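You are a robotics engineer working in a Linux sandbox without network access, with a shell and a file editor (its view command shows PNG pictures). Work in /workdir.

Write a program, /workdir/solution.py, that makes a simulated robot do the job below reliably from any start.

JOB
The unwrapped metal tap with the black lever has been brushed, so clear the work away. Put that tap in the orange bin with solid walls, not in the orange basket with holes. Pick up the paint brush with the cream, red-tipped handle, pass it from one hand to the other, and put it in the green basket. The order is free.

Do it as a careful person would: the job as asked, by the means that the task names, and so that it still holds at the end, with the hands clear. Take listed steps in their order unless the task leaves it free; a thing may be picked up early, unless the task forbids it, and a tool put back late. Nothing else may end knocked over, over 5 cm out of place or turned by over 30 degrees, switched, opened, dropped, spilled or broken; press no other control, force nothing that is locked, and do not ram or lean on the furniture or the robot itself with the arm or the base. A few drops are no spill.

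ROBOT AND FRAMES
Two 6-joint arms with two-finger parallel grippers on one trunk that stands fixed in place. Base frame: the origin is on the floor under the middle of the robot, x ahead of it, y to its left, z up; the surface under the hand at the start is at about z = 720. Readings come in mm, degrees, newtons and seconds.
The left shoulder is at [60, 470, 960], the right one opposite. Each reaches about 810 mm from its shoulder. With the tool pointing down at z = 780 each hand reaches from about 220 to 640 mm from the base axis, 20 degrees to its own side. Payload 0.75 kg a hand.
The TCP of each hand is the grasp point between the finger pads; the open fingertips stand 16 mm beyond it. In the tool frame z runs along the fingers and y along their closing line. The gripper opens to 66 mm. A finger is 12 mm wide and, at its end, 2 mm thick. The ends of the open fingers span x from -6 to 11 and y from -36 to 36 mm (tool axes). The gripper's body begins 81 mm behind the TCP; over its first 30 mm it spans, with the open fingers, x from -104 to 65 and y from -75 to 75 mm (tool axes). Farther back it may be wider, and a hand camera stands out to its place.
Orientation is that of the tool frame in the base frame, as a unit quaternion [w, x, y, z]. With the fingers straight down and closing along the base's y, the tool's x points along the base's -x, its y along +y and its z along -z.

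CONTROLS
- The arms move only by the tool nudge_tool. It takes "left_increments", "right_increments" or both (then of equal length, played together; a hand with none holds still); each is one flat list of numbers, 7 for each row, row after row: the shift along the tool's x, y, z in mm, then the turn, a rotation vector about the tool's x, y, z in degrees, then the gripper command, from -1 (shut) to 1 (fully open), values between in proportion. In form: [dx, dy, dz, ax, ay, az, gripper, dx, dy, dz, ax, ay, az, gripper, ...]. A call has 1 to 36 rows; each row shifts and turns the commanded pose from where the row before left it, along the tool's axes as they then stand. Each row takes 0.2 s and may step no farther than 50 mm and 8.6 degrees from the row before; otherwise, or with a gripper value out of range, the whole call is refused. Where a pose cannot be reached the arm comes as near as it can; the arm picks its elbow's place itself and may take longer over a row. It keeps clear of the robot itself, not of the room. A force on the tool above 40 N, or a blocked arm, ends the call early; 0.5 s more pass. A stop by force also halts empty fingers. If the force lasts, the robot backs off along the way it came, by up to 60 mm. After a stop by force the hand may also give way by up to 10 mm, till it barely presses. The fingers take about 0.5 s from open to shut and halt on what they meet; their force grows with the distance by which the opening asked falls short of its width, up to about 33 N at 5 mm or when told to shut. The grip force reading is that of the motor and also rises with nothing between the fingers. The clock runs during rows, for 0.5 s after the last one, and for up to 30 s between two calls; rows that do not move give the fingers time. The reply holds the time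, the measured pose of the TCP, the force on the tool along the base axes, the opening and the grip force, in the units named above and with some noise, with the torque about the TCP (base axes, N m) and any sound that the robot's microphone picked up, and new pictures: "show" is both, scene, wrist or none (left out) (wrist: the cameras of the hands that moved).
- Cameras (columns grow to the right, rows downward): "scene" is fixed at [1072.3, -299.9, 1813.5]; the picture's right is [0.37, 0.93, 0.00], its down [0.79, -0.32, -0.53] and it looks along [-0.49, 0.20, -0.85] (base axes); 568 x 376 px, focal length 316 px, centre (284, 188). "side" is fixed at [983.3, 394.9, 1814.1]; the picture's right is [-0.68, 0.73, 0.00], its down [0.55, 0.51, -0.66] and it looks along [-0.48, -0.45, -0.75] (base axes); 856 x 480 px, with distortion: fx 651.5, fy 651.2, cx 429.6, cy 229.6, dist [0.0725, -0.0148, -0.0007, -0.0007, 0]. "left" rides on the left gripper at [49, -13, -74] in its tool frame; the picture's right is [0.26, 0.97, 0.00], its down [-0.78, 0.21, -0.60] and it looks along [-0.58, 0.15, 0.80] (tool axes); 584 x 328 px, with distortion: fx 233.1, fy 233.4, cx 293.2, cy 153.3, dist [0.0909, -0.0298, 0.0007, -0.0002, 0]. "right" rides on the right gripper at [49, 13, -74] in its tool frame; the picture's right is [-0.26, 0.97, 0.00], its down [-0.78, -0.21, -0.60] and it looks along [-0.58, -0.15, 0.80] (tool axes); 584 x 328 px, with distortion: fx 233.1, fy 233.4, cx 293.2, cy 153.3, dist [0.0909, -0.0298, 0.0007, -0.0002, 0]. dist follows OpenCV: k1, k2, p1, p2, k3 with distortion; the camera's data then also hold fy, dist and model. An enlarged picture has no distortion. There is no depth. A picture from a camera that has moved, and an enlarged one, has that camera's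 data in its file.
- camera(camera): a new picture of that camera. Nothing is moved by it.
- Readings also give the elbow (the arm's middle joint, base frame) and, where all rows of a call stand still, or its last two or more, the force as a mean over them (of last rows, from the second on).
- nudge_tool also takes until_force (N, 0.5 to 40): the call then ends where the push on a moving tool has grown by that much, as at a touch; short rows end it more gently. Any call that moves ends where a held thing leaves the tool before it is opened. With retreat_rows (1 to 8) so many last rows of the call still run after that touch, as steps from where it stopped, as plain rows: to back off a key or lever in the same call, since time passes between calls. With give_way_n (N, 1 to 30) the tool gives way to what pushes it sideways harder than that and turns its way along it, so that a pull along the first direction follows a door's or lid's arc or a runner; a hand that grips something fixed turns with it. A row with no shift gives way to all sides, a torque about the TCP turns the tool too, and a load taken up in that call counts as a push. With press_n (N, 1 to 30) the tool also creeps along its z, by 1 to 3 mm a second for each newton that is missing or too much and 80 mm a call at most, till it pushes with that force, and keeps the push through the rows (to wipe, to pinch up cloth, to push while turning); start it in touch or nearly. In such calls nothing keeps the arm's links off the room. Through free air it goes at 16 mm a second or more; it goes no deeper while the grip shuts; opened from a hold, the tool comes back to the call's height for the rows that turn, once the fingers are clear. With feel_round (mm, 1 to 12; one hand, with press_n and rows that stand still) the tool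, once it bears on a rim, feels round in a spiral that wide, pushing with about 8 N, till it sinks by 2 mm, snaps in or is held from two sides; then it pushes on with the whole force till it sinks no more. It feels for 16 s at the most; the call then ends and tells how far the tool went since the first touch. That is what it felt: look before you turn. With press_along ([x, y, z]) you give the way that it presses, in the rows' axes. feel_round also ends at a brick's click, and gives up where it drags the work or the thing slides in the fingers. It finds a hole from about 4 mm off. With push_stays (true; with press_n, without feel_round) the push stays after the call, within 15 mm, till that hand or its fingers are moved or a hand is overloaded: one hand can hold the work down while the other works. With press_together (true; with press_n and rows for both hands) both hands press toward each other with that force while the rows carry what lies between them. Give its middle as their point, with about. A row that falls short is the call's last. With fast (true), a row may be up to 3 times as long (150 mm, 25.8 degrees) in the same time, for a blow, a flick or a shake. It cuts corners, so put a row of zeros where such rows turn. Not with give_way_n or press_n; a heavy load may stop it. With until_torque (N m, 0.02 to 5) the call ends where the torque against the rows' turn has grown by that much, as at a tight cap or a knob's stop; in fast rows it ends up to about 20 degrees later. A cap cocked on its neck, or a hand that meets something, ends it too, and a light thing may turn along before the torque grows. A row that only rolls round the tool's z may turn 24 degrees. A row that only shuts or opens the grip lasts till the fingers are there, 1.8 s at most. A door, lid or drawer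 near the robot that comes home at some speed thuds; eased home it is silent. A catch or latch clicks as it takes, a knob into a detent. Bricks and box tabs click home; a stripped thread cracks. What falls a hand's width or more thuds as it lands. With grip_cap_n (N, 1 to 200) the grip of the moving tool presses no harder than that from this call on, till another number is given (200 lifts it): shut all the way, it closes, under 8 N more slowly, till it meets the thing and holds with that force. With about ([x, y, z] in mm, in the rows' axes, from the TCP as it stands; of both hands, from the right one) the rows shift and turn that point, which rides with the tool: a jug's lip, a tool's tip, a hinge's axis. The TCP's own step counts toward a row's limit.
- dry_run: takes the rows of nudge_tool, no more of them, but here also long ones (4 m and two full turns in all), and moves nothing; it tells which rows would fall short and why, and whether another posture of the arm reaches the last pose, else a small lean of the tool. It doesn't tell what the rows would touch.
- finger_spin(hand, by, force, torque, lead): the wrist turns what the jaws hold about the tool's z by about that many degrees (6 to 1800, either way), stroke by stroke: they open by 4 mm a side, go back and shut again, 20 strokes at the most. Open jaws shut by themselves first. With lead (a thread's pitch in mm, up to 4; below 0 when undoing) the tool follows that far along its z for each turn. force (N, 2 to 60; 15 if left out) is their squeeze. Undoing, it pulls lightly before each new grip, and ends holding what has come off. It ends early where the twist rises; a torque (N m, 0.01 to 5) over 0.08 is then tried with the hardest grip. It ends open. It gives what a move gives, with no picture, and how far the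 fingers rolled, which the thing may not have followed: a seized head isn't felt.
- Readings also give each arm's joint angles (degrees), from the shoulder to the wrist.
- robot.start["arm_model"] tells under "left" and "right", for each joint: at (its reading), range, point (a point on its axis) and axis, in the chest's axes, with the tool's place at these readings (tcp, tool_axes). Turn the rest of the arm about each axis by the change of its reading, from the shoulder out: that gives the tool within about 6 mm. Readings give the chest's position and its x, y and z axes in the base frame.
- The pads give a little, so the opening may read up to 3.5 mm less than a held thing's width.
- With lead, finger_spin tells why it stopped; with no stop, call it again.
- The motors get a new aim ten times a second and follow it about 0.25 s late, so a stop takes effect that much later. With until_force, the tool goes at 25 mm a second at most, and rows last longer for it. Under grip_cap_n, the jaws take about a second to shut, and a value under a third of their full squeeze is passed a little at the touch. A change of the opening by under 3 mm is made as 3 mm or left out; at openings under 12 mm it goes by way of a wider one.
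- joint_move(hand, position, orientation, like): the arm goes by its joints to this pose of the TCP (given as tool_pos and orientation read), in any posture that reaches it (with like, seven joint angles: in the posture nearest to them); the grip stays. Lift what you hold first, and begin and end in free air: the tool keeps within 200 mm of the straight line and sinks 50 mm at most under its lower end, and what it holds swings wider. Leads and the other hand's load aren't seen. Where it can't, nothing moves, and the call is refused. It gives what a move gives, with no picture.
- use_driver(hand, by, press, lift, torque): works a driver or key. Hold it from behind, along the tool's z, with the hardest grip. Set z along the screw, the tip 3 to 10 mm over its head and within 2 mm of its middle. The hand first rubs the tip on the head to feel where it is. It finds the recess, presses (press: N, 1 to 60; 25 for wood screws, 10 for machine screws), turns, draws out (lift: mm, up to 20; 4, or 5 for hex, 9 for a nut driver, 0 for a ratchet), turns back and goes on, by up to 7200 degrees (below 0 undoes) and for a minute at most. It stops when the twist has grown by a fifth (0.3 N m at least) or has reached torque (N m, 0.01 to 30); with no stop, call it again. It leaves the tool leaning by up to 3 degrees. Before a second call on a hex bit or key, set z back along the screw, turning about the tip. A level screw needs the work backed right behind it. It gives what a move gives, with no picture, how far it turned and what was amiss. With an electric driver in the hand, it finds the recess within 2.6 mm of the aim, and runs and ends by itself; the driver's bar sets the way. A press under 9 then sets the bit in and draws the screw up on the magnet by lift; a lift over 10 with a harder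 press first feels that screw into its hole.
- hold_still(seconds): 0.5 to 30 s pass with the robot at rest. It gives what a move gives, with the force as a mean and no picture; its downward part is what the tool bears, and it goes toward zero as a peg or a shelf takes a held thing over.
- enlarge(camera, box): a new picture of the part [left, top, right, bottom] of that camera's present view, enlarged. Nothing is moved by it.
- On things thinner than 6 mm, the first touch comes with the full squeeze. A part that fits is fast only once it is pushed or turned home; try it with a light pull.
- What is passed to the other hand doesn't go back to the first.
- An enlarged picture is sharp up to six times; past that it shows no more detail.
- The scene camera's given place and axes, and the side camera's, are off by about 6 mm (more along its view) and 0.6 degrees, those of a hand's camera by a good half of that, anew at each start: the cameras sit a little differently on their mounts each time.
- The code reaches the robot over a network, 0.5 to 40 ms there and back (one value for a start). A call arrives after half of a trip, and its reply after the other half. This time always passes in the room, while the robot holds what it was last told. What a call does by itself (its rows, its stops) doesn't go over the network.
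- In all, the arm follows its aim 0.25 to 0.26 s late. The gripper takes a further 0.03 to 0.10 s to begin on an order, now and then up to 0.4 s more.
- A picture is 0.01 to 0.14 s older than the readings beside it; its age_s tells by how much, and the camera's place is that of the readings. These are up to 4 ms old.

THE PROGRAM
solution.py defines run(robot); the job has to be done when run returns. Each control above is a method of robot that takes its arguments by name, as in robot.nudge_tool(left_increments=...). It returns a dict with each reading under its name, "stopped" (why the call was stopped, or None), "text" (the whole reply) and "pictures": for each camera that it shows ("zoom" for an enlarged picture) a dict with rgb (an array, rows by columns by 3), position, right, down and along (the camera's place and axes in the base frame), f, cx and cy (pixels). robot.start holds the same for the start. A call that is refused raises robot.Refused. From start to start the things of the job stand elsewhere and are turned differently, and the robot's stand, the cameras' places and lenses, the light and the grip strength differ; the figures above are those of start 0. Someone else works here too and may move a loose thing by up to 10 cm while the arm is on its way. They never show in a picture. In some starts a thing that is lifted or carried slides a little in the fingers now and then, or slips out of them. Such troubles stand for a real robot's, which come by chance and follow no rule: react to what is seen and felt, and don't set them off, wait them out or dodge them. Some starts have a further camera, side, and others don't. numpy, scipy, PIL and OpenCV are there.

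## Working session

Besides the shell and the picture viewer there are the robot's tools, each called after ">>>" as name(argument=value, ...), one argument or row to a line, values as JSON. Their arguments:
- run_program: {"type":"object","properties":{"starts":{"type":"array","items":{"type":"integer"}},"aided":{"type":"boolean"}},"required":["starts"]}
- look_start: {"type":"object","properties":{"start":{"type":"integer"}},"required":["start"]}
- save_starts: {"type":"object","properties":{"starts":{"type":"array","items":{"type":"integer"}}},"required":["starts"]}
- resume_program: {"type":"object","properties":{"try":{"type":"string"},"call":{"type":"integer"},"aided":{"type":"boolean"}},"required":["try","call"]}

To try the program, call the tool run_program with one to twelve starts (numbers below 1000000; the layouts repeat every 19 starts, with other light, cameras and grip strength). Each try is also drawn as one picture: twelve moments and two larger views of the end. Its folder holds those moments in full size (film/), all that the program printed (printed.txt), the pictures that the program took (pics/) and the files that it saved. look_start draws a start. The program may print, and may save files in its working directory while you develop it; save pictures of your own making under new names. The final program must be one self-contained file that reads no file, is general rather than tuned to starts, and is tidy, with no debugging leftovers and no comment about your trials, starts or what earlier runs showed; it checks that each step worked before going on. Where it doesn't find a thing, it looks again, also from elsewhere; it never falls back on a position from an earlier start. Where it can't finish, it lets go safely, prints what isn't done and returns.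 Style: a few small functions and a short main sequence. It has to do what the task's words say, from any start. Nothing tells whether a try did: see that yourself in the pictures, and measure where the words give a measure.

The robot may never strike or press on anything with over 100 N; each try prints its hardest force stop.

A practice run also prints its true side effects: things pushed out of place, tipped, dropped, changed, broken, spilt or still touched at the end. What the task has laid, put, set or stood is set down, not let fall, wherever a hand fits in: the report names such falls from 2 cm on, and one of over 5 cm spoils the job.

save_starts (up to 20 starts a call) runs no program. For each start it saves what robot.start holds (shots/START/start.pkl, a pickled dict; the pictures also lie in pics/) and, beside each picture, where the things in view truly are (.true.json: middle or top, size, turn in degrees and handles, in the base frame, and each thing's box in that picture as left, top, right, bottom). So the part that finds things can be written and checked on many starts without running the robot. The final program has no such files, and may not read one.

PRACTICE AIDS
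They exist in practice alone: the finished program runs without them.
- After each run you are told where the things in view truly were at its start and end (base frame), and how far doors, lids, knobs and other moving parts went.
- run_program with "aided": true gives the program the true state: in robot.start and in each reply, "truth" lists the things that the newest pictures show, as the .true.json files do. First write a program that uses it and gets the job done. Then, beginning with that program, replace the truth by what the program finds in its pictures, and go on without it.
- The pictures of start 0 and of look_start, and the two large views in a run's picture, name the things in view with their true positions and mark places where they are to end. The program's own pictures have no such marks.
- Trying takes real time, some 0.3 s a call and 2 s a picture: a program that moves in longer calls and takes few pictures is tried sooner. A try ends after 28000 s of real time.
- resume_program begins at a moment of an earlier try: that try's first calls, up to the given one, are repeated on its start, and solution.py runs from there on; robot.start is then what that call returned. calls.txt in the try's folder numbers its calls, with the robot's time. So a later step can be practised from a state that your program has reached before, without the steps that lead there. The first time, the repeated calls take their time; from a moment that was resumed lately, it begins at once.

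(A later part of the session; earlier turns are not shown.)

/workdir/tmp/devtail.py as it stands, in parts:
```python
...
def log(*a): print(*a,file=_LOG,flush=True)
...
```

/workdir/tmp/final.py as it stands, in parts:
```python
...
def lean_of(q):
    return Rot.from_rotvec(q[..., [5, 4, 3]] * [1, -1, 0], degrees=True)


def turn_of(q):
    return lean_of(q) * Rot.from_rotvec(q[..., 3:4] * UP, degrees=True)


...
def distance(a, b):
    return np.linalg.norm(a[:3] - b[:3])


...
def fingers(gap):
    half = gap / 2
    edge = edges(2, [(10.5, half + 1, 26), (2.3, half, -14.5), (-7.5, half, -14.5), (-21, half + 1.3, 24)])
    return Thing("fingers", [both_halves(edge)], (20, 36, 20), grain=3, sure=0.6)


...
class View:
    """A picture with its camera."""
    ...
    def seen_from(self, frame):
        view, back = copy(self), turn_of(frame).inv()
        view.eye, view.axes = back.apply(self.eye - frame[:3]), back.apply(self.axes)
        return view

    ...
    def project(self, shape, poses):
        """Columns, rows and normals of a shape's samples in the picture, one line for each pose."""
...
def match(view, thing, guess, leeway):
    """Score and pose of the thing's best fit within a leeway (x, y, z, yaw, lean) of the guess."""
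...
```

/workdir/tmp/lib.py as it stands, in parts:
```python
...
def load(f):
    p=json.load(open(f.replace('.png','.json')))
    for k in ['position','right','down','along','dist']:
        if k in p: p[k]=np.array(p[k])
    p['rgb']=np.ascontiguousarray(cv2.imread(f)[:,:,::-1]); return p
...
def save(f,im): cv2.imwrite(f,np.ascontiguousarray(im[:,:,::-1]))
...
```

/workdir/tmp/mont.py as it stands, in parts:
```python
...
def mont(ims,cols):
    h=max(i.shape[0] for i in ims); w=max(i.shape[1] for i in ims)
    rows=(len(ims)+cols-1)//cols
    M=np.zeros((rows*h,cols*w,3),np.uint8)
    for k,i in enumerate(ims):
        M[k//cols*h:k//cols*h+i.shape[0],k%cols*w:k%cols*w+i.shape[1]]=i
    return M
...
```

```bash
cd /workdir/runs; sed -n '1,50p' 009_start65/log.txt | cut -c1-170; echo ......; sed -n '107,175p' 009_start65/log.txt | grep -v "^left_\|^right_" | cut -c1-220; cat 009_start65/printed.txt | head -12 | cut -c1-200
```

```text
l t 0.0 [ 396.9  470.2 1137.6    0.    -0.6   -0.1] F [0.2 0.7 0.1] gap 66.0 q [ 77.6   0.1 105.1  -0.2]  
r t 0.0 [ 283.3 -213.2 1141.5    0.1   -0.3   -0.5] F [-0.7  0.2 -0.7] gap 66.0 q [ 75.7   0.  106.1  48.9]  
l t 1.2 [ 334.   380.6 1072.8    0.1   -1.8    0.6] F [14.4 -3.1  7.9] gap 66.0 q [100.9   0.   93.2  18.1]  
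r t 2.6 [ 332.6 -377.7 1073.4    0.    -1.6   -0.5] F [12.7  4.8  6.5] gap 66.0 q [101.    0.   93.1  18.6]  
  M0 orange bin 1.24 [ 766.4 -342.7  944.5   -1.6    0.4   -1. ] d [ -3.6 -12.7 -11.5  -1.6   0.4  -1. ] 0.8s
 > [ 502.1 -313.2 1024.5   -1.6   12.    -0.3]
r t 5.4 [ 497.5 -314.7 1017.7   -1.6   10.5   -1. ] F [-15.6  -6.5  -5.6] gap 66.0 q [79.9 -4.8 76.3 23.8]  
r t 6.4 [ 498.8 -314.  1017.7   -1.5   10.8   -0.8] F [-15.7  -5.9  -5.5] gap 66.0 q [79.6 -4.8 76.3 23.8]  
  M1 fingers 1.00 [ 497.9 -313.8 1013.6   -1.1   10.6   -1.3] d [-0.9  0.2 -4.1  0.4 -0.1 -0.5] 0.4s
  M2 orange bin 1.62 [ 769.3 -340.8  942.9   -4.2   -2.4    0.6] d [ 2.9  1.9 -1.6 -2.6 -2.4  0.6] 0.8s
  M3 orange bin 1.25 [ 769.7 -337.2  954.    -2.     1.1   -0. ] d [-2.5  4.4 -0.6  2.1  1.1 -0. ] 0.9s
r t 9.9 [ 334.7 -377.8 1072.8    0.1   -0.9   -0.6] F [12.4  6.6  5.3] gap 66.0 q [101.1  -0.2  92.4  18.6]  
  M4 tap 0.47 [ 346.4 -347.7  735.4 -145.3    0.1   -3.5] d [ -58.6  -57.7    2.4 -145.3    0.1   -3.5] 2.4s
 > [ 408.2 -331.6  895.4 -145.3   -0.     0. ]
r t 17.1 [ 404.3 -333.9  892.1 -145.2   -0.7   -0.5] F [-10.7  -4.4   1.7] gap 66.0 q [109.7  -0.2  60.4 167. ]  
r t 18.1 [ 404.4 -333.8  891.9 -145.3   -0.7   -0.5] F [-10.8  -5.4   1. ] gap 66.0 q [109.7  -0.2  60.3 167.1]  
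  M5 fingers 1.29 [ 406.2 -333.3  887.8 -144.8   -0.7    0.1] d [ 1.8  0.5 -4.1  0.5 -0.   0.6] 0.5s
  M6 tap 0.55 [ 344.2 -340.4  730.9 -147.3   -1.3   -0.5] d [-2.2  7.3 -4.5 -2.  -1.3 -0.5] 1.2s
 > [ 371.  -324.1  784.5 -147.3    0.     0. ]
r t 21.1 [ 372.2 -325.   785.3 -146.8   -0.2   -0.1] F [3.8 1.4 5.1] gap 66.0 q [121.6   0.1  38.4 171.4]  
r t 22.1 [ 372.1 -324.7  784.3 -146.6   -0.2   -0.1] F [4.7 1.6 6.6] gap 66.0 q [121.7   0.1  38.1 171.4]  
  M7 fingers 1.22 [ 373.6 -324.3  780.7 -146.2   -0.2    0.5] d [ 1.5  0.4 -3.6  0.5 -0.   0.6] 0.3s
  M8 tap 0.55 [ 349.9 -344.4  734.6 -148.2   -1.7   -2.2] d [ 2.  -5.5  5.1 -0.9 -1.7 -2.2] 1.0s
 > [ 374.8 -328.   770.3 -148.2    0.     0. ]
r t 24.7 [ 373.3 -328.1  769.9 -147.4   -0.4   -0.1] F [-0.4  0.9  7.3] gap 48.0 q [121.6   0.1  36.1 171.6]  
 > [ 376.3 -327.9  756.6 -148.6    0.4    0.1]
r t 25.5 [ 375.9 -327.7  757.3 -147.7    0.5    0. ] F [3.7 1.9 5.4] gap 48.0 q [121.8  -0.2  33.  172.1]  
 > [ 375.2 -328.2  745.6 -148.3   -0.     0.1]
r t 26.2 [ 373.2 -328.8  745.8 -147.6   -0.3   -0.2] F [0.  1.4 6.4] gap 48.0 q [121.8  -0.1  31.8 172. ]  
 > [ 375.2 -328.2  742.6 -147.8   -0.     0.1]
r t 26.9 [ 372.  -329.3  741.8 -147.6   -0.5   -0.3] F [-1.3 -0.7  6.9] gap 48.0 q [121.8  -0.1  31.3 172. ]  
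 > [ 375.2 -328.2  739.6 -147.8   -0.     0.1]
r t 27.7 [ 371.8 -329.4  737.9 -147.6   -0.5   -0.3] F [-4.2 -1.2  7.1] gap 48.0 q [121.8  -0.1  30.8 172. ]  
 > [ 375.2 -328.2  736.6 -147.8   -0.     0.1]
r t 28.4 [ 372.  -329.6  736.7 -147.5   -0.4   -0.2] F [-5.  -3.3 14.3] gap 47.9 q [121.8  -0.1  30.5 171.9]  
 > [ 375.2 -328.2  740.6 -147.8   -0.     0.1]
r t 29.1 [ 372.  -329.6  736.6 -147.5   -0.4   -0.2] F [-2.7 -1.1  4.7] gap 48.0 q [121.8  -0.1  30.5 171.8]  
r t 30.5 [ 372.1 -329.9  736.6 -147.7   -0.7   -0.2] F [-2.7 -0.7 -0.4] gap 25.1 q [121.8   0.2  30.5 171.6]  
 > [ 375.2 -328.2  830.6 -147.8   -0.     0.1]
r t 32.4 [ 365.9 -332.6  814.8 -147.8   -2.6   -1. ] F [ -2.   -1.7 -12.4] gap 25.1 q [120.9   0.2  46.  171.7]  
 > [ 430.  -336.3  860.    -4.2    0.     0. ]
r t 37.2 [ 424.6 -337.8  854.3   -4.4   -0.9   -0.2] F [-15.   -4.9  -0.9] gap 25.1 q [108.1   0.2  55.4  24.1]  
 > [ 522.8 -323.4 1014.6   -4.2   24.9   -1.8]
r t 39.1 [ 518.8 -323.5  986.1   -4.    21.6   -2.9] F [  1.3  -0.2 -10.7] gap 25.1 q [ 90.4 -12.5  58.5  30.8]  
 > [ 700.4 -336.3  989.6   -4.2   24.9   -1.8]
r t 40.8 [ 697.2 -335.5  976.    -4.3   28.2   -1.4] F [-33.1  -8.4  -9.5] gap 25.1 q [35.6 -8.5 69.6 19.5]  
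  M9 orange bin 1.09 [ 769.4 -336.6  955.    -2.7    0.     0.1] d [-0.3  0.6  1.  -0.7 -1.   0.1] 0.7s
  M10 orange bin 1.09 [ 769.3 -336.7  954.9   -2.7    0.     0.1] d [-0.4  0.6  0.9 -0.7 -1.1  0.1] 0.7s
 > [ 700.4 -336.3  910.6   -4.2   24.9   -1.8]
r t 43.6 [ 697.7 -335.7  903.5   -4.    24.1   -2.1] F [6.9 1.4 5. ] gap 25.1 q [39.3 -8.4 65.5 20.1]  
......
  M11 tap 0.28 [ 505.3 -276.9  730.9   94.8    2.    -0.5] d [100.3  13.1  -2.1  94.8   2.   -0.5] 2.5s
  M12 tap 0.35 [ 293.7   49.   733.9 -167.9    3.     9.5] d [-111.3  119.     0.9 -167.9    3.     9.5] 1.9s
 > [ 357.    40.1  893.9 -167.9   -0.     0. ]
r t 74.1 [ 356.3   36.9  885.6 -168.3    1.     1.7] F [-17.3 -29.3  -4.2] gap 66.0 q [  34.7    0.    88.3 -132.1]  
r t 75.1 [ 356.5   37.4  885.7 -168.1    1.1    1.8] F [-17.5 -30.2  -3.9] gap 66.0 q [  34.4    0.    88.4 -132.2]  
  M13 fingers 1.41 [ 358.1   37.   881.9 -167.6    1.3    2.4] d [ 1.6 -0.4 -3.8  0.5  0.2  0.5] 0.5s
  M14 tap 0.27 [336.   88.6 745.6 163.2   0.5 -21.6] d [ 42.2  39.6  11.8 -28.9   0.5 -21.6] 0.9s
 > [357.   40.1 990.  192.1   1.5   2.6]
r t 78.1 [ 356.2   38.9  954.6 -168.     4.     6.7] F [-0.4 -2.8 -8.3] gap 66.0 q [  34.    -0.1   89.6 -132.2]  
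r t 79.2 [ 356.2   38.9  954.9 -168.     4.     6.7] F [-1.2 -2.8 -8.7] gap 66.0 q [  34.    -0.1   89.7 -132.2]  
r t 81.9 [ 334.  -377.5 1072.9    0.6   -1.3   -0.5] F [13.1  5.4  4.6] gap 66.0 q [101.1   0.   92.7  18.1]  
  M15 tap 0.31 [ 362.9 -440.3  729.7  174.6    2.4    2.3] d [-42.1  29.7  -3.3 174.6   2.4   2.3] 2.5s
  M16 tap 0.43 [ 184.2 -257.   770.7 -112.4   28.7    6.8] d [-220.8   33.    -7.3 -112.4   28.7    6.8] 2.5s
 > [ 227.4 -209.9  930.7 -112.4   -0.     0. ]
r t 90.9 [ 227.5 -211.5  931.  -112.    -0.1   -0.3] F [1.7 1.  7.7] gap 66.0 q [120.   -0.1  64.  169.3]  
r t 91.9 [ 227.3 -211.3  930.6 -112.    -0.1   -0.3] F [1.7 0.6 6.4] gap 66.0 q [120.   -0.1  64.  169.4]  
  M17 fingers 1.10 [ 228.2 -210.   926.2 -111.6   -0.3   -0. ] d [ 0.9  1.3 -4.4  0.5 -0.3  0.3] 0.4s
  M18 tap 0.26 [ 217.7 -249.9  779.3  -91.9   -0.4   -8.2] d [33.5  7.1  8.6 20.5 -0.4 -8.2] 1.2s
 > [ 227.4 -209.9  990.  -112.4    0.     0. ]
r t 94.7 [ 227.  -211.4  975.9 -112.1   -1.1   -2. ] F [ 0.3 -0.1 -9.7] gap 66.0 q [112.9  -0.1  75.1 169.4]  
r t 95.8 [ 227.  -211.4  976.3 -112.1   -1.2   -2.2] F [ -0.5   0.2 -10. ] gap 66.0 q [112.8  -0.1  75.2 169.4]  
r t 98.5 [ 331.4 -378.3 1068.5   -0.1   -2.2   -0.7] F [ 0.7  0.6 -9.5] gap 66.0 q [101.9   0.   92.8  18.7]  
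  M19 tap 0.42 [194.3 -86.7 777.2 -86.6  23.9  -5.5] d [-210.7  -16.7   -0.8  -86.6   23.9   -5.5] 2.9s
 > [212.7 -25.5 937.2 -86.6  -0.    0. ]
r t 104.7 [212.1 -29.3 931.2 -86.4  -0.5  -1. ] F [ -5.8 -18.   -2.9] gap 66.0 q [ 80.1   0.1  76.1 157.3]  
r t 105.8 [212.1 -28.2 930.7 -86.5  -0.5  -1. ] F [ -5.8 -18.6  -3.6] gap 66.0 q [ 79.8   0.1  76.2 157.3]  
  M20 fingers 1.13 [212.8 -26.8 926.3 -86.1  -0.9  -0.7] d [ 0.7  1.4 -4.4  0.5 -0.5  0.3] 0.5s
  M21 tap 0.31 [ 214.  -105.4  792.3  -92.7   20.5   -2.5] d [ 19.7 -18.7  15.1  -6.1  20.5  -2.5] 1.3s
 > [212.7 -25.5 990.  -86.6   0.    0. ]
r t 108.7 [212.3 -27.2 967.8 -86.4  -1.   -2.7] F [-1.5 -4.7 -7.8] gap 66.0 q [ 72.6   0.1  85.2 157.4]  
r t 109.8 [212.2 -27.5 968.3 -86.4  -1.   -2.8] F [-2.  -4.6 -8.3] gap 66.0 q [ 72.5   0.1  85.4 157.4]  
r t 112.3 [ 333.5 -378.3 1072.8   -0.1   -1.1   -0.5] F [13.5  5.6  5.2] gap 66.0 q [101.3   0.   92.5  18.6]  
  M22 tap 0.41 [ 175.7 -457.9  755.4   72.1   18.5    6.7] d [-229.3   12.1  -22.6   72.1   18.5    6.7] 2.7s
 > [ 136.3 -508.2  915.4   72.1   -0.     0. ]
r t 117.6 [ 165.4 -490.2  938.3   61.2   -0.7    0. ] F [10.3 -0.3  5.2] gap 66.0 q [150.9  -0.1  77.7 -71.8]  
r t 118.6 [ 165.4 -490.2  938.    61.2   -0.6    0.1] F [9.7 0.5 5. ] gap 66.0 q [151.   -0.1  77.6 -71.8]  
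  M23 fingers 1.25 [ 164.2 -491.2  934.    61.7   -0.3   -0.5] d [-1.2 -1.  -4.   0.5  0.3 -0.5] 0.3s
  M24 tap 0.23 [ 242.8 -416.3  762.    70.9  -20.3  -15. ] d [ 67.2  41.6   6.6  -1.2 -20.3 -15. ] 1.0s
 > [ 136.3 -508.2  990.    72.1    0.     0. ]
r t 121.3 [ 162.6 -489.8 1007.4   61.2   -1.1    0.1] F [ 3.2 -0.6 -8.9] gap 66.0 q [138.3  -0.1  92.8 -72. ]  
r t 122.5 [ 162.6 -490.  1008.2   61.2   -1.1    0.1] F [ 3.6  0.2 -9.2] gap 66.0 q [138.2  -0.1  92.9 -72. ]  
r t 124.3 [ 327.3 -382.3 1075.6    0.2   -0.8   -0.3] F [-11.2  -3.7  -6.6] gap 66.0 q [102.2  -0.1  92.9  18. ]  
  M25 tap 0.38 [ 367.1 -408.6  731.4  175.    -0.1    2. ] d [ -37.9 -118.6   -1.6  175.    -0.1    2. ] 2.3s
 > [ 425.  -435.7  891.4  175.    -0.     0. ]
r t 132.4 [ 420.9 -435.4  888.8  174.7   -0.7   -0.1] F [-6.6  0.7  2.4] gap 66.0 q [ 111.8   -0.1   59.1 -169.1]  
r t 133.4 [ 420.9 -435.5  888.5  174.8   -0.7   -0.2] F [-7.1  0.7  3.7] gap 66.0 q [ 111.8   -0.1   59.1 -169.3]  
  M26 fingers 1.32 [ 422.4 -436.2  884.7  175.3   -0.4    0.3] d [ 1.5 -0.7 -3.8  0.5  0.3  0.5] 0.3s
  M27 tap 0.26 [ 357.  -454.   743.1 -173.1   -2.2   14. ] d [-10.1 -45.4  11.7  11.9  -2.2  14. ] 0.9s
 > [ 425.  -435.7  990.   175.     0.     0. ]
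r t 136.2 [ 423.  -435.5  971.1  174.7   -2.5   -0.3] F [-0.3  0.1 -9. ] gap 66.0 q [ 101.1   -0.1   76.5 -169.3]  
r t 137.4 [ 423.  -435.5  971.6  174.7   -2.7   -0.3] F [-0.3  0.5 -9.1] gap 66.0 q [ 101.    -0.1   76.6 -169.3]  
r t 140.5 [ 333.7 -379.8 1072.5    0.1   -1.3   -0.5] F [13.2  3.   3.4] gap 66.0 q [101.3  -0.1  92.5  18.1]  
  M28 tap 0.33 [569.2  46.4 731.9  -1.8   0.9   3.5] d [164.2 116.4  -1.1  -1.8   0.9   3.5] 2.2s
  M29 tap 0.38 [ 368.2 -412.3  727.5  174.7   -0.8    2.2] d [-36.8  57.7  -5.5 174.7  -0.8   2.2] 2.1s
 > [ 425.9 -439.7  887.5  174.7   -0.     0. ]
r t 150.4 [ 422.  -438.8  885.   174.4   -1.    -0.2] F [-10.7  -0.9   2.3] gap 66.0 q [ 111.8   -0.1   58.8 -169.4]  
r t 151.5 [ 422.5 -438.9  884.8  174.6   -0.9   -0.1] F [-6.5  0.1  3.2] gap 66.0 q [ 111.8   -0.1   58.7 -169.7]  
  M30 fingers 1.34 [ 423.8 -439.5  880.7  175.1   -0.6    0.4] d [ 1.3 -0.6 -4.1  0.5  0.3  0.4] 0.4s
  M31 tap 0.25 [ 359.8 -430.1  714.7  174.8   -9.2   17.4] d [ -8.4 -17.8 -12.8   0.1  -9.2  17.4] 1.0s
 > [ 425.9 -439.7  990.   174.7    0.     0. ]
r t 154.6 [ 423.5 -439.6  971.7  174.6   -2.5   -0.3] F [-0.1  0.7 -8.5] gap 66.0 q [ 101.    -0.1   76.6 -169.8]  
r t 155.8 [ 423.2 -439.7  972.3  174.6   -2.7   -0.3] F [ -0.1  -1.8 -10.2] gap 66.0 q [ 100.9   -0.1   76.7 -169.8]  
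r t 158.9 [ 333.3 -379.2 1071.5    0.3   -1.5   -0.5] F [ 8.4  1.9 -0.8] gap 66.0 q [101.4   0.   92.7  18. ]  
  M32 tap 0.41 [ 525.7 -366.3  768.1   96.2  -27.2   15.3] d [120.7 -76.3  -9.9  96.2 -27.2  15.3] 2.6s
 > [ 510.3 -428.3  928.1   96.2   -0.     0. ]
r t 164.9 [ 504.3 -427.   923.6   96.    -1.4   -0.3] F [-17.1  -0.9  -1.8] gap 66.0 q [ 86.4  -0.2  73.3 -90.3]  
r t 165.9 [ 505.3 -428.   923.3   96.1   -1.3   -0.4] F [-15.5  -0.8  -0.6] gap 66.0 q [ 86.4  -0.2  73.1 -90.6]  
  M33 fingers 1.37 [ 505.1 -429.6  919.2   96.6   -0.8   -0.5] d [-0.2 -1.6 -4.1  0.5  0.5 -0.1] 0.3s
  M34 tap 0.22 [ 520.5 -370.5  761.2   77.3  -15.8  -12.9] d [ -5.2  -4.3  -6.9 -18.9 -15.8 -12.9] 1.0s
Trouble: the right arm was stopped: stopped in row 2 (right hand): the force on the tool passed its limit at 40 N (the readings are from after the stop); the commanded pose is now the measured one
Trouble: the tap was not found
Trouble: the right arm was stopped: stopped in row 4 (right hand): the force on the tool passed its limit at 40 N (the readings are from after the stop); the commanded pose is now the measured one
Trouble: the tap was not found
Trouble: the tap was not found
Trouble: the right arm was stopped: stopped in row 4 (right hand): the force on the tool passed its limit at 40 N (the readings are from after the stop); the commanded pose is now the measured one
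Traceback (most recent call last):
  File "solution.py", line 666, in run
```

View /workdir/runs/009_start65/film.png

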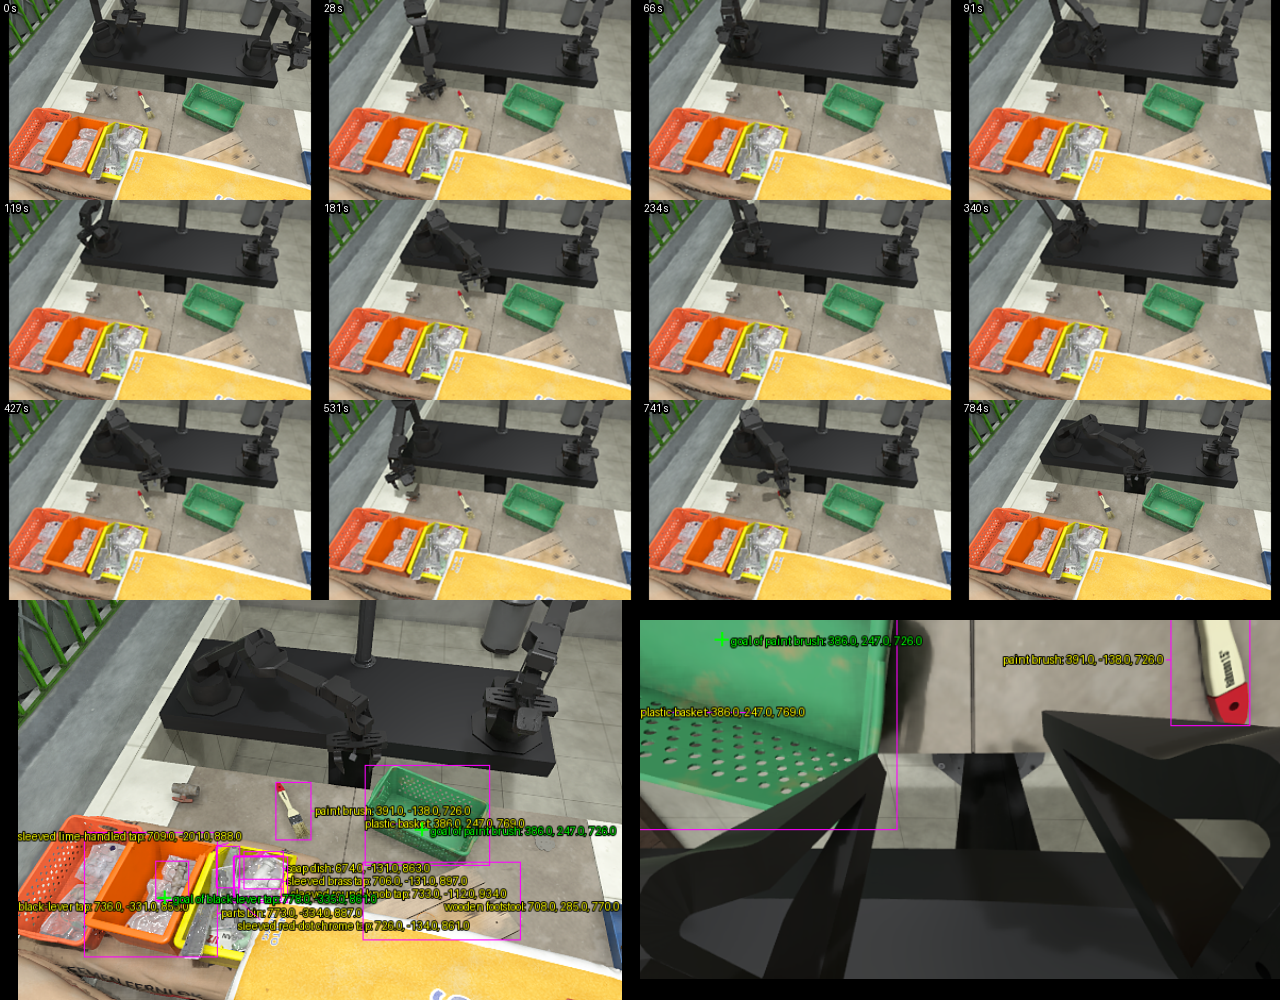

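```bash
cd /workdir/tmp; cat > logs.py <<'E'
import re,glob,numpy as np
def rows(pat):
    out=[]
    for f in sorted(glob.glob(pat)):
        for l in open(f):
            m=re.match(r'([rl]) t (\S+) \[(.*?)\] F \[(.*?)\] gap (\S+) q \[(.*?)\](.*)',l)
            if m: out.append((f,m[1],float(m[2]),np.array(m[3].split(),float),np.array(m[4].split(),float),float(m[5]),np.array(m[6].split(),float),m[7].strip()))
    return out
E
cat > t1.py <<'E'
from logs import *
import final as F
np.set_printoptions(precision=1,suppress=True,linewidth=200)
R=rows('/workdir/runs/00[89]_start*/log.txt')
e=np.array([r[6][0] for r in R]); f=np.array([np.linalg.norm(r[4]) for r in R])
d=np.array([F.distance(r[3][:3]+F.lean_of(r[3]).apply(200*F.UP),np.array([60,470 if r[1]=='l' else -470,960])) for r in R])
for a in list(range(20,70,5))+list(range(70,150,20)):
    m=(e>=a)&(e<a+(5 if a<70 else 20))
    if m.any(): print(a,m.sum(),'dist',d[m].mean().round(),'F med/max',np.median(f[m]).round(1),f[m].max().round(1))
for r in R:
    if 'stopped' in r[7]: print(r[0][-20:],r[1:7])
import collections
for fn in sorted(set(r[0] for r in R)):
    rr=[r for r in R if r[0]==fn and r[2]<200]
    print(fn[-15:-8],[ (r[1],int(r[2]),r[3][:3].round().tolist(),int(r[6][0]),int(np.linalg.norm(r[4]))) for r in rr if np.linalg.norm(r[4])>27][:6])
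E
python3 t1.py
```

```text
25 2 dist 600.0 F med/max 4.6 6.4
30 69 dist 594.0 F med/max 21.9 36.5
35 37 dist 591.0 F med/max 28.9 39.0
40 83 dist 583.0 F med/max 10.3 30.8
45 72 dist 577.0 F med/max 10.5 31.6
50 20 dist 570.0 F med/max 7.2 31.1
55 14 dist 555.0 F med/max 9.0 28.3
60 26 dist 546.0 F med/max 20.3 27.5
65 31 dist 534.0 F med/max 19.7 27.2
70 197 dist 495.0 F med/max 15.9 23.2
90 523 dist 431.0 F med/max 11.7 21.0
110 290 dist 362.0 F med/max 8.5 18.9
130 27 dist 271.0 F med/max 10.2 28.5
/009_start65/log.txt ('r', 59.5, array([ 703.8, -336.8,  954.1,   -4.2,   27.3,   -1.7]), array([20.2,  5. ,  6.9]), 66.0, array([33.2, -8.6, 69.7, 19.4]))
/009_start65/log.txt ('r', 306.1, array([ 355.4,   41.7,  899. , -165.1,    2.1,    3.4]), array([-17. , -29.7,  -5.5]), 66.0, array([  34.8,   -0.1,   87.5, -135. ]))
/009_start65/log.txt ('r', 783.6, array([ 356.5,   37.8,  901.5, -168.1,    1.6,    2.6]), array([-13.1, -23.7,  -3.7]), 66.0, array([  33.5,   -0.1,   89.4, -132.2]))
start57 [('r', 39, [696.0, -331.0, 977.0], 36, 32)]
start58 [('r', 43, [696.0, -321.0, 962.0], 35, 32)]
start59 [('r', 44, [699.0, -333.0, 979.0], 34, 33), ('r', 64, [704.0, -335.0, 954.0], 35, 39), ('r', 66, [626.0, -308.0, 972.0], 34, 29)]
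start60 [('r', 41, [696.0, -384.0, 978.0], 35, 30), ('r', 60, [703.0, -386.0, 961.0], 33, 30), ('r', 63, [626.0, -359.0, 973.0], 35, 28)]
start61 [('r', 42, [698.0, -377.0, 978.0], 35, 36), ('r', 64, [628.0, -356.0, 972.0], 34, 35), ('r', 65, [627.0, -356.0, 972.0], 34, 28), ('r', 87, [359.0, -19.0, 877.0], 57, 28)]
start62 [('r', 36, [697.0, -337.0, 980.0], 34, 31), ('r', 78, [465.0, 18.0, 879.0], 35, 30), ('r', 79, [465.0, 18.0, 879.0], 34, 32), ('r', 81, [435.0, 16.0, 772.0], 35, 28), ('r', 82, [435.0, 16.0, 772.0], 35, 28), ('r', 84, [438.0, 7.0, 777.0], 33, 31)]
start63 [('r', 35, [697.0, -338.0, 977.0], 34, 32), ('r', 73, [443.0, -61.0, 878.0], 47, 28), ('r', 74, [443.0, -61.0, 878.0], 47, 28), ('r', 87, [415.0, -54.0, 737.0], 62, 27)]
start64 [('r', 28, [303.0, -326.0, 736.0], 135, 28), ('r', 39, [698.0, -336.0, 980.0], 34, 35), ('r', 42, [697.0, -336.0, 903.0], 37, 33), ('r', 44, [700.0, -337.0, 884.0], 41, 27), ('r', 62, [627.0, -311.0, 973.0], 34, 36), ('r', 63, [625.0, -310.0, 973.0], 34, 32)]
start65 [('r', 40, [697.0, -336.0, 976.0], 35, 35), ('r', 74, [356.0, 37.0, 886.0], 34, 34), ('r', 75, [356.0, 37.0, 886.0], 34, 35), ('r', 184, [436.0, -73.0, 980.0], 36, 31), ('r', 185, [436.0, -73.0, 981.0], 36, 31)]
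start66 [('r', 41, [699.0, -330.0, 976.0], 35, 35), ('r', 61, [627.0, -307.0, 974.0], 34, 27), ('r', 80, [332.0, 15.0, 873.0], 50, 28), ('r', 81, [332.0, 16.0, 873.0], 50, 31), ('r', 83, [342.0, -25.0, 852.0], 63, 27)]
```

```bash
cd /workdir/tmp; cat > t2.py <<'E'
import re,glob,numpy as np
import final as F
np.set_printoptions(precision=1,suppress=True,linewidth=200)
for f in sorted(glob.glob('/workdir/runs/00[89]_start*/log.txt')):
    out={'r':[],'l':[]}
    for l in open(f):
        m=re.match(r'([rl]) t (\S+) \[(.*?)\] F \[(.*?)\] gap (\S+)',l)
        if m: side,t,q,gap=m[1],float(m[2]),np.array(m[3].split(),float),float(m[5])
        m=re.match(r'  M\d+ fingers (\S+) \[(.*?)\] d \[(.*?)\]',l)
        if m and t<200:
            d=F.turn_of(q).inv().apply(np.array(m[3].split(),float)[:3])
            out[side].append('%s%s(%.0f,%.0f,%.0f)'%('' if gap>60 else 'H',m[1][:3],*d))
    for s in 'rl': print(f[-10:-8],s,' '.join(out[s][:10]))
E
python3 t2.py; grep -h -A2 "^ > .* 1[0-9][0-9][0-9]\.[0-9] .*" /dev/null; for s in 57 58 59 60 61 62 63 64 66; do grep "M.* tap" ../runs/00*_start$s/log.txt | tail -1 | cut -c1-150; done
```

```text
57 r 1.0(-3,2,-2) 1.3(-4,3,-3) 1.2(-3,2,-2) 1.1(-4,3,-2) 1.3(-3,2,-2) 1.3(-3,2,-2) 1.3(-3,2,-2) H0.8(-9,5,10)
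57 l 0.9(-2,-0,-2) 0.8(-4,-3,5) 0.8(-3,-1,-2) 0.9(-4,-4,6) 0.8(-4,-3,6) H0.7(-6,-1,8) 1.0(-2,-0,-2)
58 r 1.0(-5,1,-2) 1.0(-5,1,-2) 1.1(-5,1,-2) 1.1(-5,1,-2) 1.3(-5,2,-2) 1.2(-4,1,-2) 1.2(-5,2,-2) H0.6(-9,4,10)
58 l 1.3(3,-2,-9) 1.1(3,-1,-9) 1.0(1,-4,-1) 0.9(3,-1,-9) 1.0(3,-2,-8) H0.9(-0,-2,-1) 1.1(3,-1,-8)
59 r 1.0(-3,-1,-2) 1.3(-3,-1,-1) 1.3(-3,-1,-1) 1.1(-3,-1,-1) 1.1(-3,-1,-1) 1.3(-3,-1,-2) 1.3(-3,-1,-1) H0.7(-5,1,17)
59 l 1.0(-2,-1,3) 1.0(-3,-1,4) 1.0(-3,-1,4) 0.7(-0,2,-2) 1.0(-3,-1,4) 0.9(-3,-1,3) H0.6(2,3,1) 1.0(-1,2,-3)
60 r 1.0(-4,2,-2) 1.4(-4,2,-2) 1.2(-3,2,-2) 1.2(-4,2,-2) 1.3(-4,2,-2) 1.3(-3,2,-2) H0.8(-8,4,9)
60 l 1.1(0,-5,2) 0.9(-0,-5,3) 1.0(-0,-5,2) 1.0(-0,-5,3) H0.8(1,-4,9) 1.1(-0,-5,2) 1.2(-0,-5,2)
61 r 1.2(-2,3,2) 1.4(-3,3,2) 1.3(-3,3,2) 1.2(-3,3,3) 1.5(-3,3,2) 1.4(-3,3,2) H0.7(-7,5,12)
61 l 1.0(-2,-4,5) 0.9(-1,-4,4) 1.0(-1,-4,5) 0.8(1,-1,-1) 1.0(-1,-3,5) 1.0(-2,-4,5) H0.8(-1,-1,2) 1.0(1,-1,-4)
62 r 0.8(-1,-1,-0) 1.1(-1,-1,-0) 1.1(-1,-1,-0) 0.9(-1,-1,-0) 1.1(-1,-0,-0) 1.1(-0,-0,-0) 1.1(-0,-0,-0) H0.6(-5,2,12)
62 l 1.0(-1,1,5) 1.0(-1,-0,6) 1.0(-1,0,6) 1.0(-1,-0,5) H0.6(4,4,6) 1.0(1,3,-1)
63 r 1.0(-4,4,-3) 1.3(-4,4,-3) 1.2(-4,4,-3) 1.1(-4,4,-3) 1.2(-4,4,-3) 1.2(-4,4,-3) 1.2(-4,4,-3) H1.0(-9,6,9)
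63 l 0.9(-1,-1,0) 0.8(-3,-4,8) 0.7(-1,-1,1) 0.8(-1,-1,1) H0.8(-4,-1,7) H0.8(-5,-2,9) H0.7(-5,-2,10) H0.7(-5,-2,10)
64 r 1.0(-2,2,-0) 1.1(-1,2,-1) 1.1(-4,5,7) 1.1(-4,5,7) 1.1(-1,2,-1) 1.3(-1,2,-1) 1.1(-1,2,-1) 1.3(-1,2,-1) 1.3(-2,2,-1) H0.8(-6,5,11)
64 l 0.9(-2,0,-1) 0.8(-5,-3,8) 0.9(-5,-3,8) 0.9(-5,-3,8) H0.7(-6,-1,10) 1.0(-3,0,0)
65 r 1.0(-2,0,-4) 1.2(-2,1,-4) 1.2(-1,0,-4) 1.4(-1,1,-4) 1.1(-2,0,-4) 1.1(-1,1,-4) 1.2(-1,1,-4) 1.3(-2,1,-4) 1.3(-1,0,-4) 1.3(-2,0,-4)
65 l 
66 r 1.1(-5,2,0) 1.3(-6,1,1) 1.2(-6,2,1) 1.1(-6,1,1) 1.4(-5,2,1) 1.3(-5,2,1) 1.3(-5,2,1) 1.3(-6,1,1) H0.7(-9,4,12)
66 l 0.9(-3,-4,5) 0.8(-0,-0,-1) 0.9(-3,-3,7) 0.9(-2,-4,6) 0.9(-3,-3,6) 0.9(-3,-4,6) H0.7(-3,-1,5) 1.1(-0,-1,-2)
  M12 tap 0.39 [ 737.3 -319.6  844.5    7.9    6.1   -4.9] d [ 5.4 13.5 -7.1 11.2  6.1 -4.9] 1.1s
  M12 tap 0.39 [ 735.3 -318.8  861.8    6.    -2.7   -3. ] d [ 9.3  1.6  2.7  8.5 -2.7 -3. ] 1.2s
  M14 tap 0.51 [ 743.  -328.1  855.4    6.6    6.5  -21.4] d [ 12.6   8.6  -1.9  11.4   6.5 -21.4] 1.3s
  M12 tap 0.53 [ 732.3 -373.9  846.8    4.5   -1.5  -16.5] d [  3.5  13.4  -6.6   8.8  -1.5 -16.5] 0.9s
  M12 tap 0.53 [ 734.3 -376.2  855.3    3.9    1.9  -20.9] d [  5.3   2.7  -1.3   5.6   1.9 -20.9] 1.0s
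  M12 tap 0.39 [ 725.6 -331.2  852.5    3.9  -17.4  -15.1] d [ -5.8  10.7   1.    9.2 -17.4 -15.1] 1.0s
  M12 tap 0.50 [ 734.3 -324.8  848.8    3.3   -0.3  -16.2] d [  4.5  14.6 -12.6   9.2  -0.3 -16.2] 0.9s
  M14 tap 0.38 [ 732.1 -326.1  853.7    9.2    8.3   -4.3] d [ 3.1 14.  -1.1 14.1  8.3 -4.3] 0.9s
  M12 tap 0.43 [ 732.6 -328.   857.2    8.3    9.   -13. ] d [  2.6   6.6  -0.6  11.3   9.  -13. ] 0.9s
```

```bash
cd /workdir/tmp; ls ../runs/009_start64/pics | head -80 | tr '\n' ' '; cat ../runs/009_start64/pics/$(ls ../runs/009_start64/pics | grep json | sed -n 8p); echo; grep -n enlarge ../runs/009_start64/calls.txt | cut -c1-120; cat mont.py
```

```text
000_left.json 000_left.png 000_right.json 000_right.png 000_scene.json 000_scene.png 000_side.json 000_side.png 003_zoom.json 003_zoom.png 007_zoom.json 007_zoom.png 008_zoom.json 008_zoom.png 010_zoom.json 010_zoom.png 014_zoom.json 014_zoom.png 017_zoom.json 017_zoom.png 021_zoom.json 021_zoom.png 037_zoom.json 037_zoom.png 066_zoom.json 066_zoom.png 069_zoom.json 069_zoom.png 072_zoom.json 072_zoom.png 073_zoom.json 073_zoom.png 076_zoom.json 076_zoom.png 080_zoom.json 080_zoom.png 083_zoom.json 083_zoom.png 087_zoom.json 087_zoom.png 090_zoom.json 090_zoom.png 107_zoom.json 107_zoom.png 112_zoom.json 112_zoom.png 116_zoom.json 116_zoom.png 119_zoom.json 119_zoom.png 133_zoom.json 133_zoom.png 135_zoom.json 135_zoom.png 168_zoom.json 168_zoom.png {"position": [1300.3, 90.0, 1690.1], "right": [-0.1706, 0.9853, 0.0], "down": [0.6679, 0.1156, -0.7352], "along": [-0.7244, -0.1254, -0.6779], "f": 1289.7, "cx": 526.6, "cy": 109.2, "age_s": 0.075}
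3:3 2.4 s enlarge
6:6 6.5 s enlarge
7:7 7.7 s enlarge
9:9 9.8 s enlarge
12:12 16.1 s enlarge
15:15 19.9 s enlarge
18:18 23.1 s enlarge
31:31 39.8 s enlarge
56:56 63.3 s enlarge
58:58 66.6 s enlarge
61:61 71.2 s enlarge
62:62 72.5 s enlarge
64:64 75.3 s enlarge
67:67 81.1 s enlarge
70:70 84.3 s enlarge
73:73 87.2 s enlarge
76:76 90.7 s enlarge
90:90 111.5 s enlarge
94:94 120.2 s enlarge
97:97 123.8 s enlarge
100:100 127.0 s enlarge
111:111 145.1 s enlarge
113:113 147.9 s enlarge
143:143 176.0 s enlarge
import pickle,json,numpy as np,cv2,sys
def mont(ims,cols):
    h=max(i.shape[0] for i in ims); w=max(i.shape[1] for i in ims)
    rows=(len(ims)+cols-1)//cols
    M=np.zeros((rows*h,cols*w,3),np.uint8)
    for k,i in enumerate(ims):
        M[k//cols*h:k//cols*h+i.shape[0],k%cols*w:k%cols*w+i.shape[1]]=i
    return M
if __name__=='__main__':
  for c in ['scene','right']:
    ims=[]
    for s in range(19):
        d=pickle.load(open(f'shots/{s}/start.pkl','rb'))
        im=np.ascontiguousarray(d['pictures'][c]['rgb'][:,:,::-1]); cv2.putText(im,str(s),(5,20),0,0.7,(0,255,255),2)
        ims.append(im)
    cv2.imwrite(f'tmp/m_{c}_a.png',mont(ims[:9],3)); cv2.imwrite(f'tmp/m_{c}_b.png',mont(ims[9:18],3))
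```

```bash
cd /workdir/tmp; cat > hv.py <<'E'
# hand views from run logs: (run, side, pose, gap, View, name of thing, guess)
import re,glob,numpy as np,cv2,json
import final as F
from lib import load,mont,save
def hand_views(run):
    zs=sorted(glob.glob(run+'/pics/*_zoom.png')); 
    js=[json.load(open(z.replace('.png','.json'))) for z in zs]
    out=[];k=0
    for l in open(run+'/log.txt'):
        m=re.match(r'([rl]) t (\S+) \[(.*?)\] F \[(.*?)\] gap (\S+)',l)
        if m: side,t,q,gap=m[1],float(m[2]),np.array(m[3].split(),float),float(m[5])
        m=re.match(r'  M\d+ fingers (\S+) \[(.*?)\] d \[(.*?)\]',l)
        if m:
            while k<len(js) and np.linalg.norm(js[k]['position']-q[:3])>110: k+=1
            if k>=len(js): break
            out.append(dict(side=side,q=q,gap=gap,file=zs[k],score=float(m[1]),seen=np.array(m[2].split(),float))); k+=1
    return out
def draw(im,v,shape,q,col):
    u,w,_,_=v.project(shape,q[None])
    for a,b in zip(u[0],w[0]): cv2.circle(im,(int(round(a*8)),int(round(b*8))),8,col,-1,cv2.LINE_AA,3)
E
cat > t3.py <<'E'
from hv import *
H=hand_views('/workdir/runs/009_start64'); ims=[]
for i,h in enumerate(H):
    v=F.View(load(h['file'])); print(i,h['side'],h['file'][-12:],v.rgb.shape,v.seen_from(h['q']).eye,h['score'],F.turn_of(h['q']).inv().apply((h['seen']-h['q'])[:3]))
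    if i in (1,2,10,11):
        im=(255*(v.rgb/255.)**.6).astype(np.uint8); draw(im,v,F.fingers(h['gap']).shapes[0],h['seen'],(255,0,0)); ims.append(im)
save('a1.png',mont(ims,2))
E
python3 t3.py
```

```text
0 r 007_zoom.png (327, 584, 3) [-49.9  13.3  74. ] 1.06 [-1.6  2.1 -0.2]
1 r 014_zoom.png (327, 584, 3) [-49.5  13.7  73.8] 1.13 [-1.1  2.3 -1.1]
2 r 017_zoom.png (327, 584, 3) [-49.8  13.2  73.8] 1.1 [-4.   4.9  6.6]
3 r 021_zoom.png (327, 584, 3) [-49.6  13.2  73.8] 1.13 [-3.6  4.9  6.6]
4 r 066_zoom.png (327, 584, 3) [-49.5  13.3  74. ] 1.17 [-1.1  2.1 -0.7]
5 l 072_zoom.png (327, 584, 3) [-48.4 -13.7  74. ] 0.97 [-2.4  0.4 -1.2]
6 r 080_zoom.png (327, 584, 3) [-49.5  13.6  73.7] 1.36 [-1.3  2.3 -1.1]
7 r 083_zoom.png (327, 584, 3) [-49.6  13.5  74. ] 1.15 [-1.3  2.4 -0.7]
8 r 087_zoom.png (327, 584, 3) [-49.9  13.3  74.1] 1.36 [-1.5  2.4 -0.6]
9 r 090_zoom.png (327, 584, 3) [-50.   13.3  73.8] 1.33 [-1.6  2.3 -0.8]
10 r 107_zoom.png (327, 584, 3) [-49.3  13.5  73.7] 0.82 [-5.8  4.6 10.6]
11 l 112_zoom.png (327, 584, 3) [-48.5 -13.8  74. ] 0.86 [-4.9 -3.1  8.4]
12 l 116_zoom.png (327, 584, 3) [-48.5 -13.7  74.1] 0.92 [-4.8 -2.6  8.4]
13 l 119_zoom.png (327, 584, 3) [-48.5 -13.7  74.1] 0.93 [-4.5 -3.2  7.6]
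14 l 135_zoom.png (327, 584, 3) [-48.6 -13.7  74.1] 0.7 [-6.4 -0.7  9.8]
15 l 168_zoom.png (327, 584, 3) [-48.4 -13.9  74.1] 1.02 [-2.7  0.1  0.3]
```

View /workdir/tmp/a1.png

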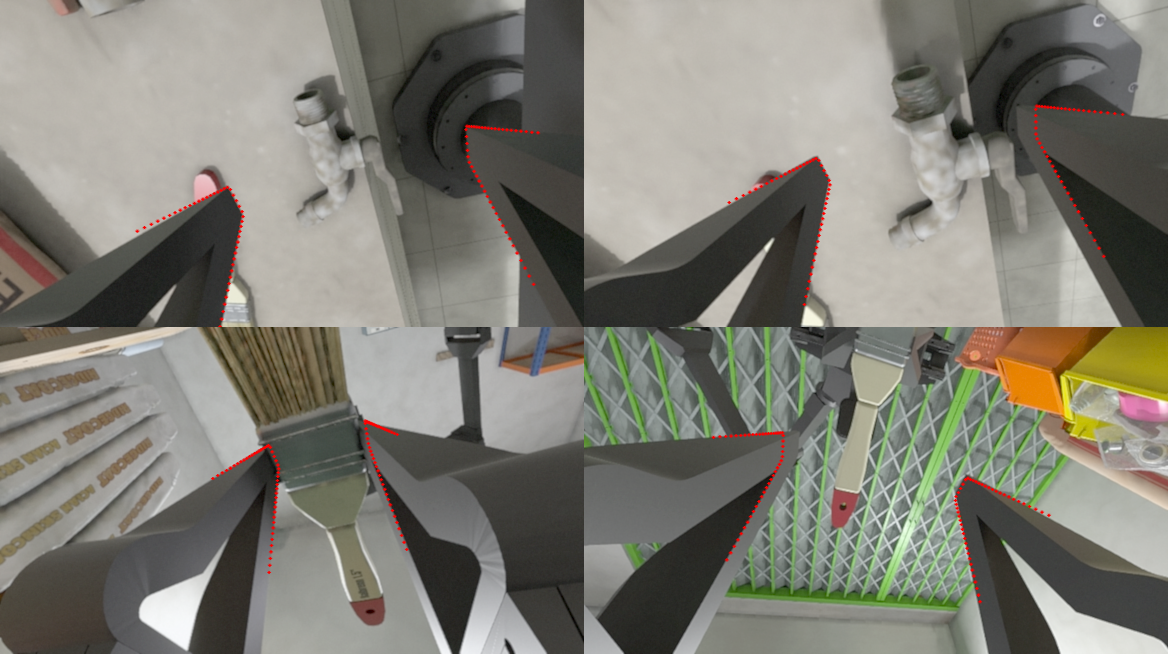

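```bash
cd /workdir/tmp; cat > t4.py <<'E'
from hv import *
def canon(h,f=520,w=800,hh=400,c=(400,60)):
    v=F.View(load(h['file']))
    U,V=np.meshgrid(np.arange(w),np.arange(hh))
    im=cv2.remap(v.rgb,((U-c[0])/f*v.f+v.cx).astype(np.float32),((V-c[1])/f*v.f+v.cy).astype(np.float32),cv2.INTER_CUBIC)
    v.rgb=im; v.f=f; v.cx,v.cy=c; return v
if __name__=='__main__':
  ims=[]
  for s in (59,61):
    H=[h for h in hand_views('/workdir/runs/009_start%d'%s) if h['side']=='l']
    for h in (H[0],H[-1]):
        v=canon(h); im=(255*(v.rgb/255.)**.6).astype(np.uint8); draw(im,v,F.fingers(h['gap']).shapes[0],h['seen'],(255,0,0)); ims.append(im)
  save('a2.png',mont(ims,2))
E
python3 t4.py
```

```text
(no output)
```

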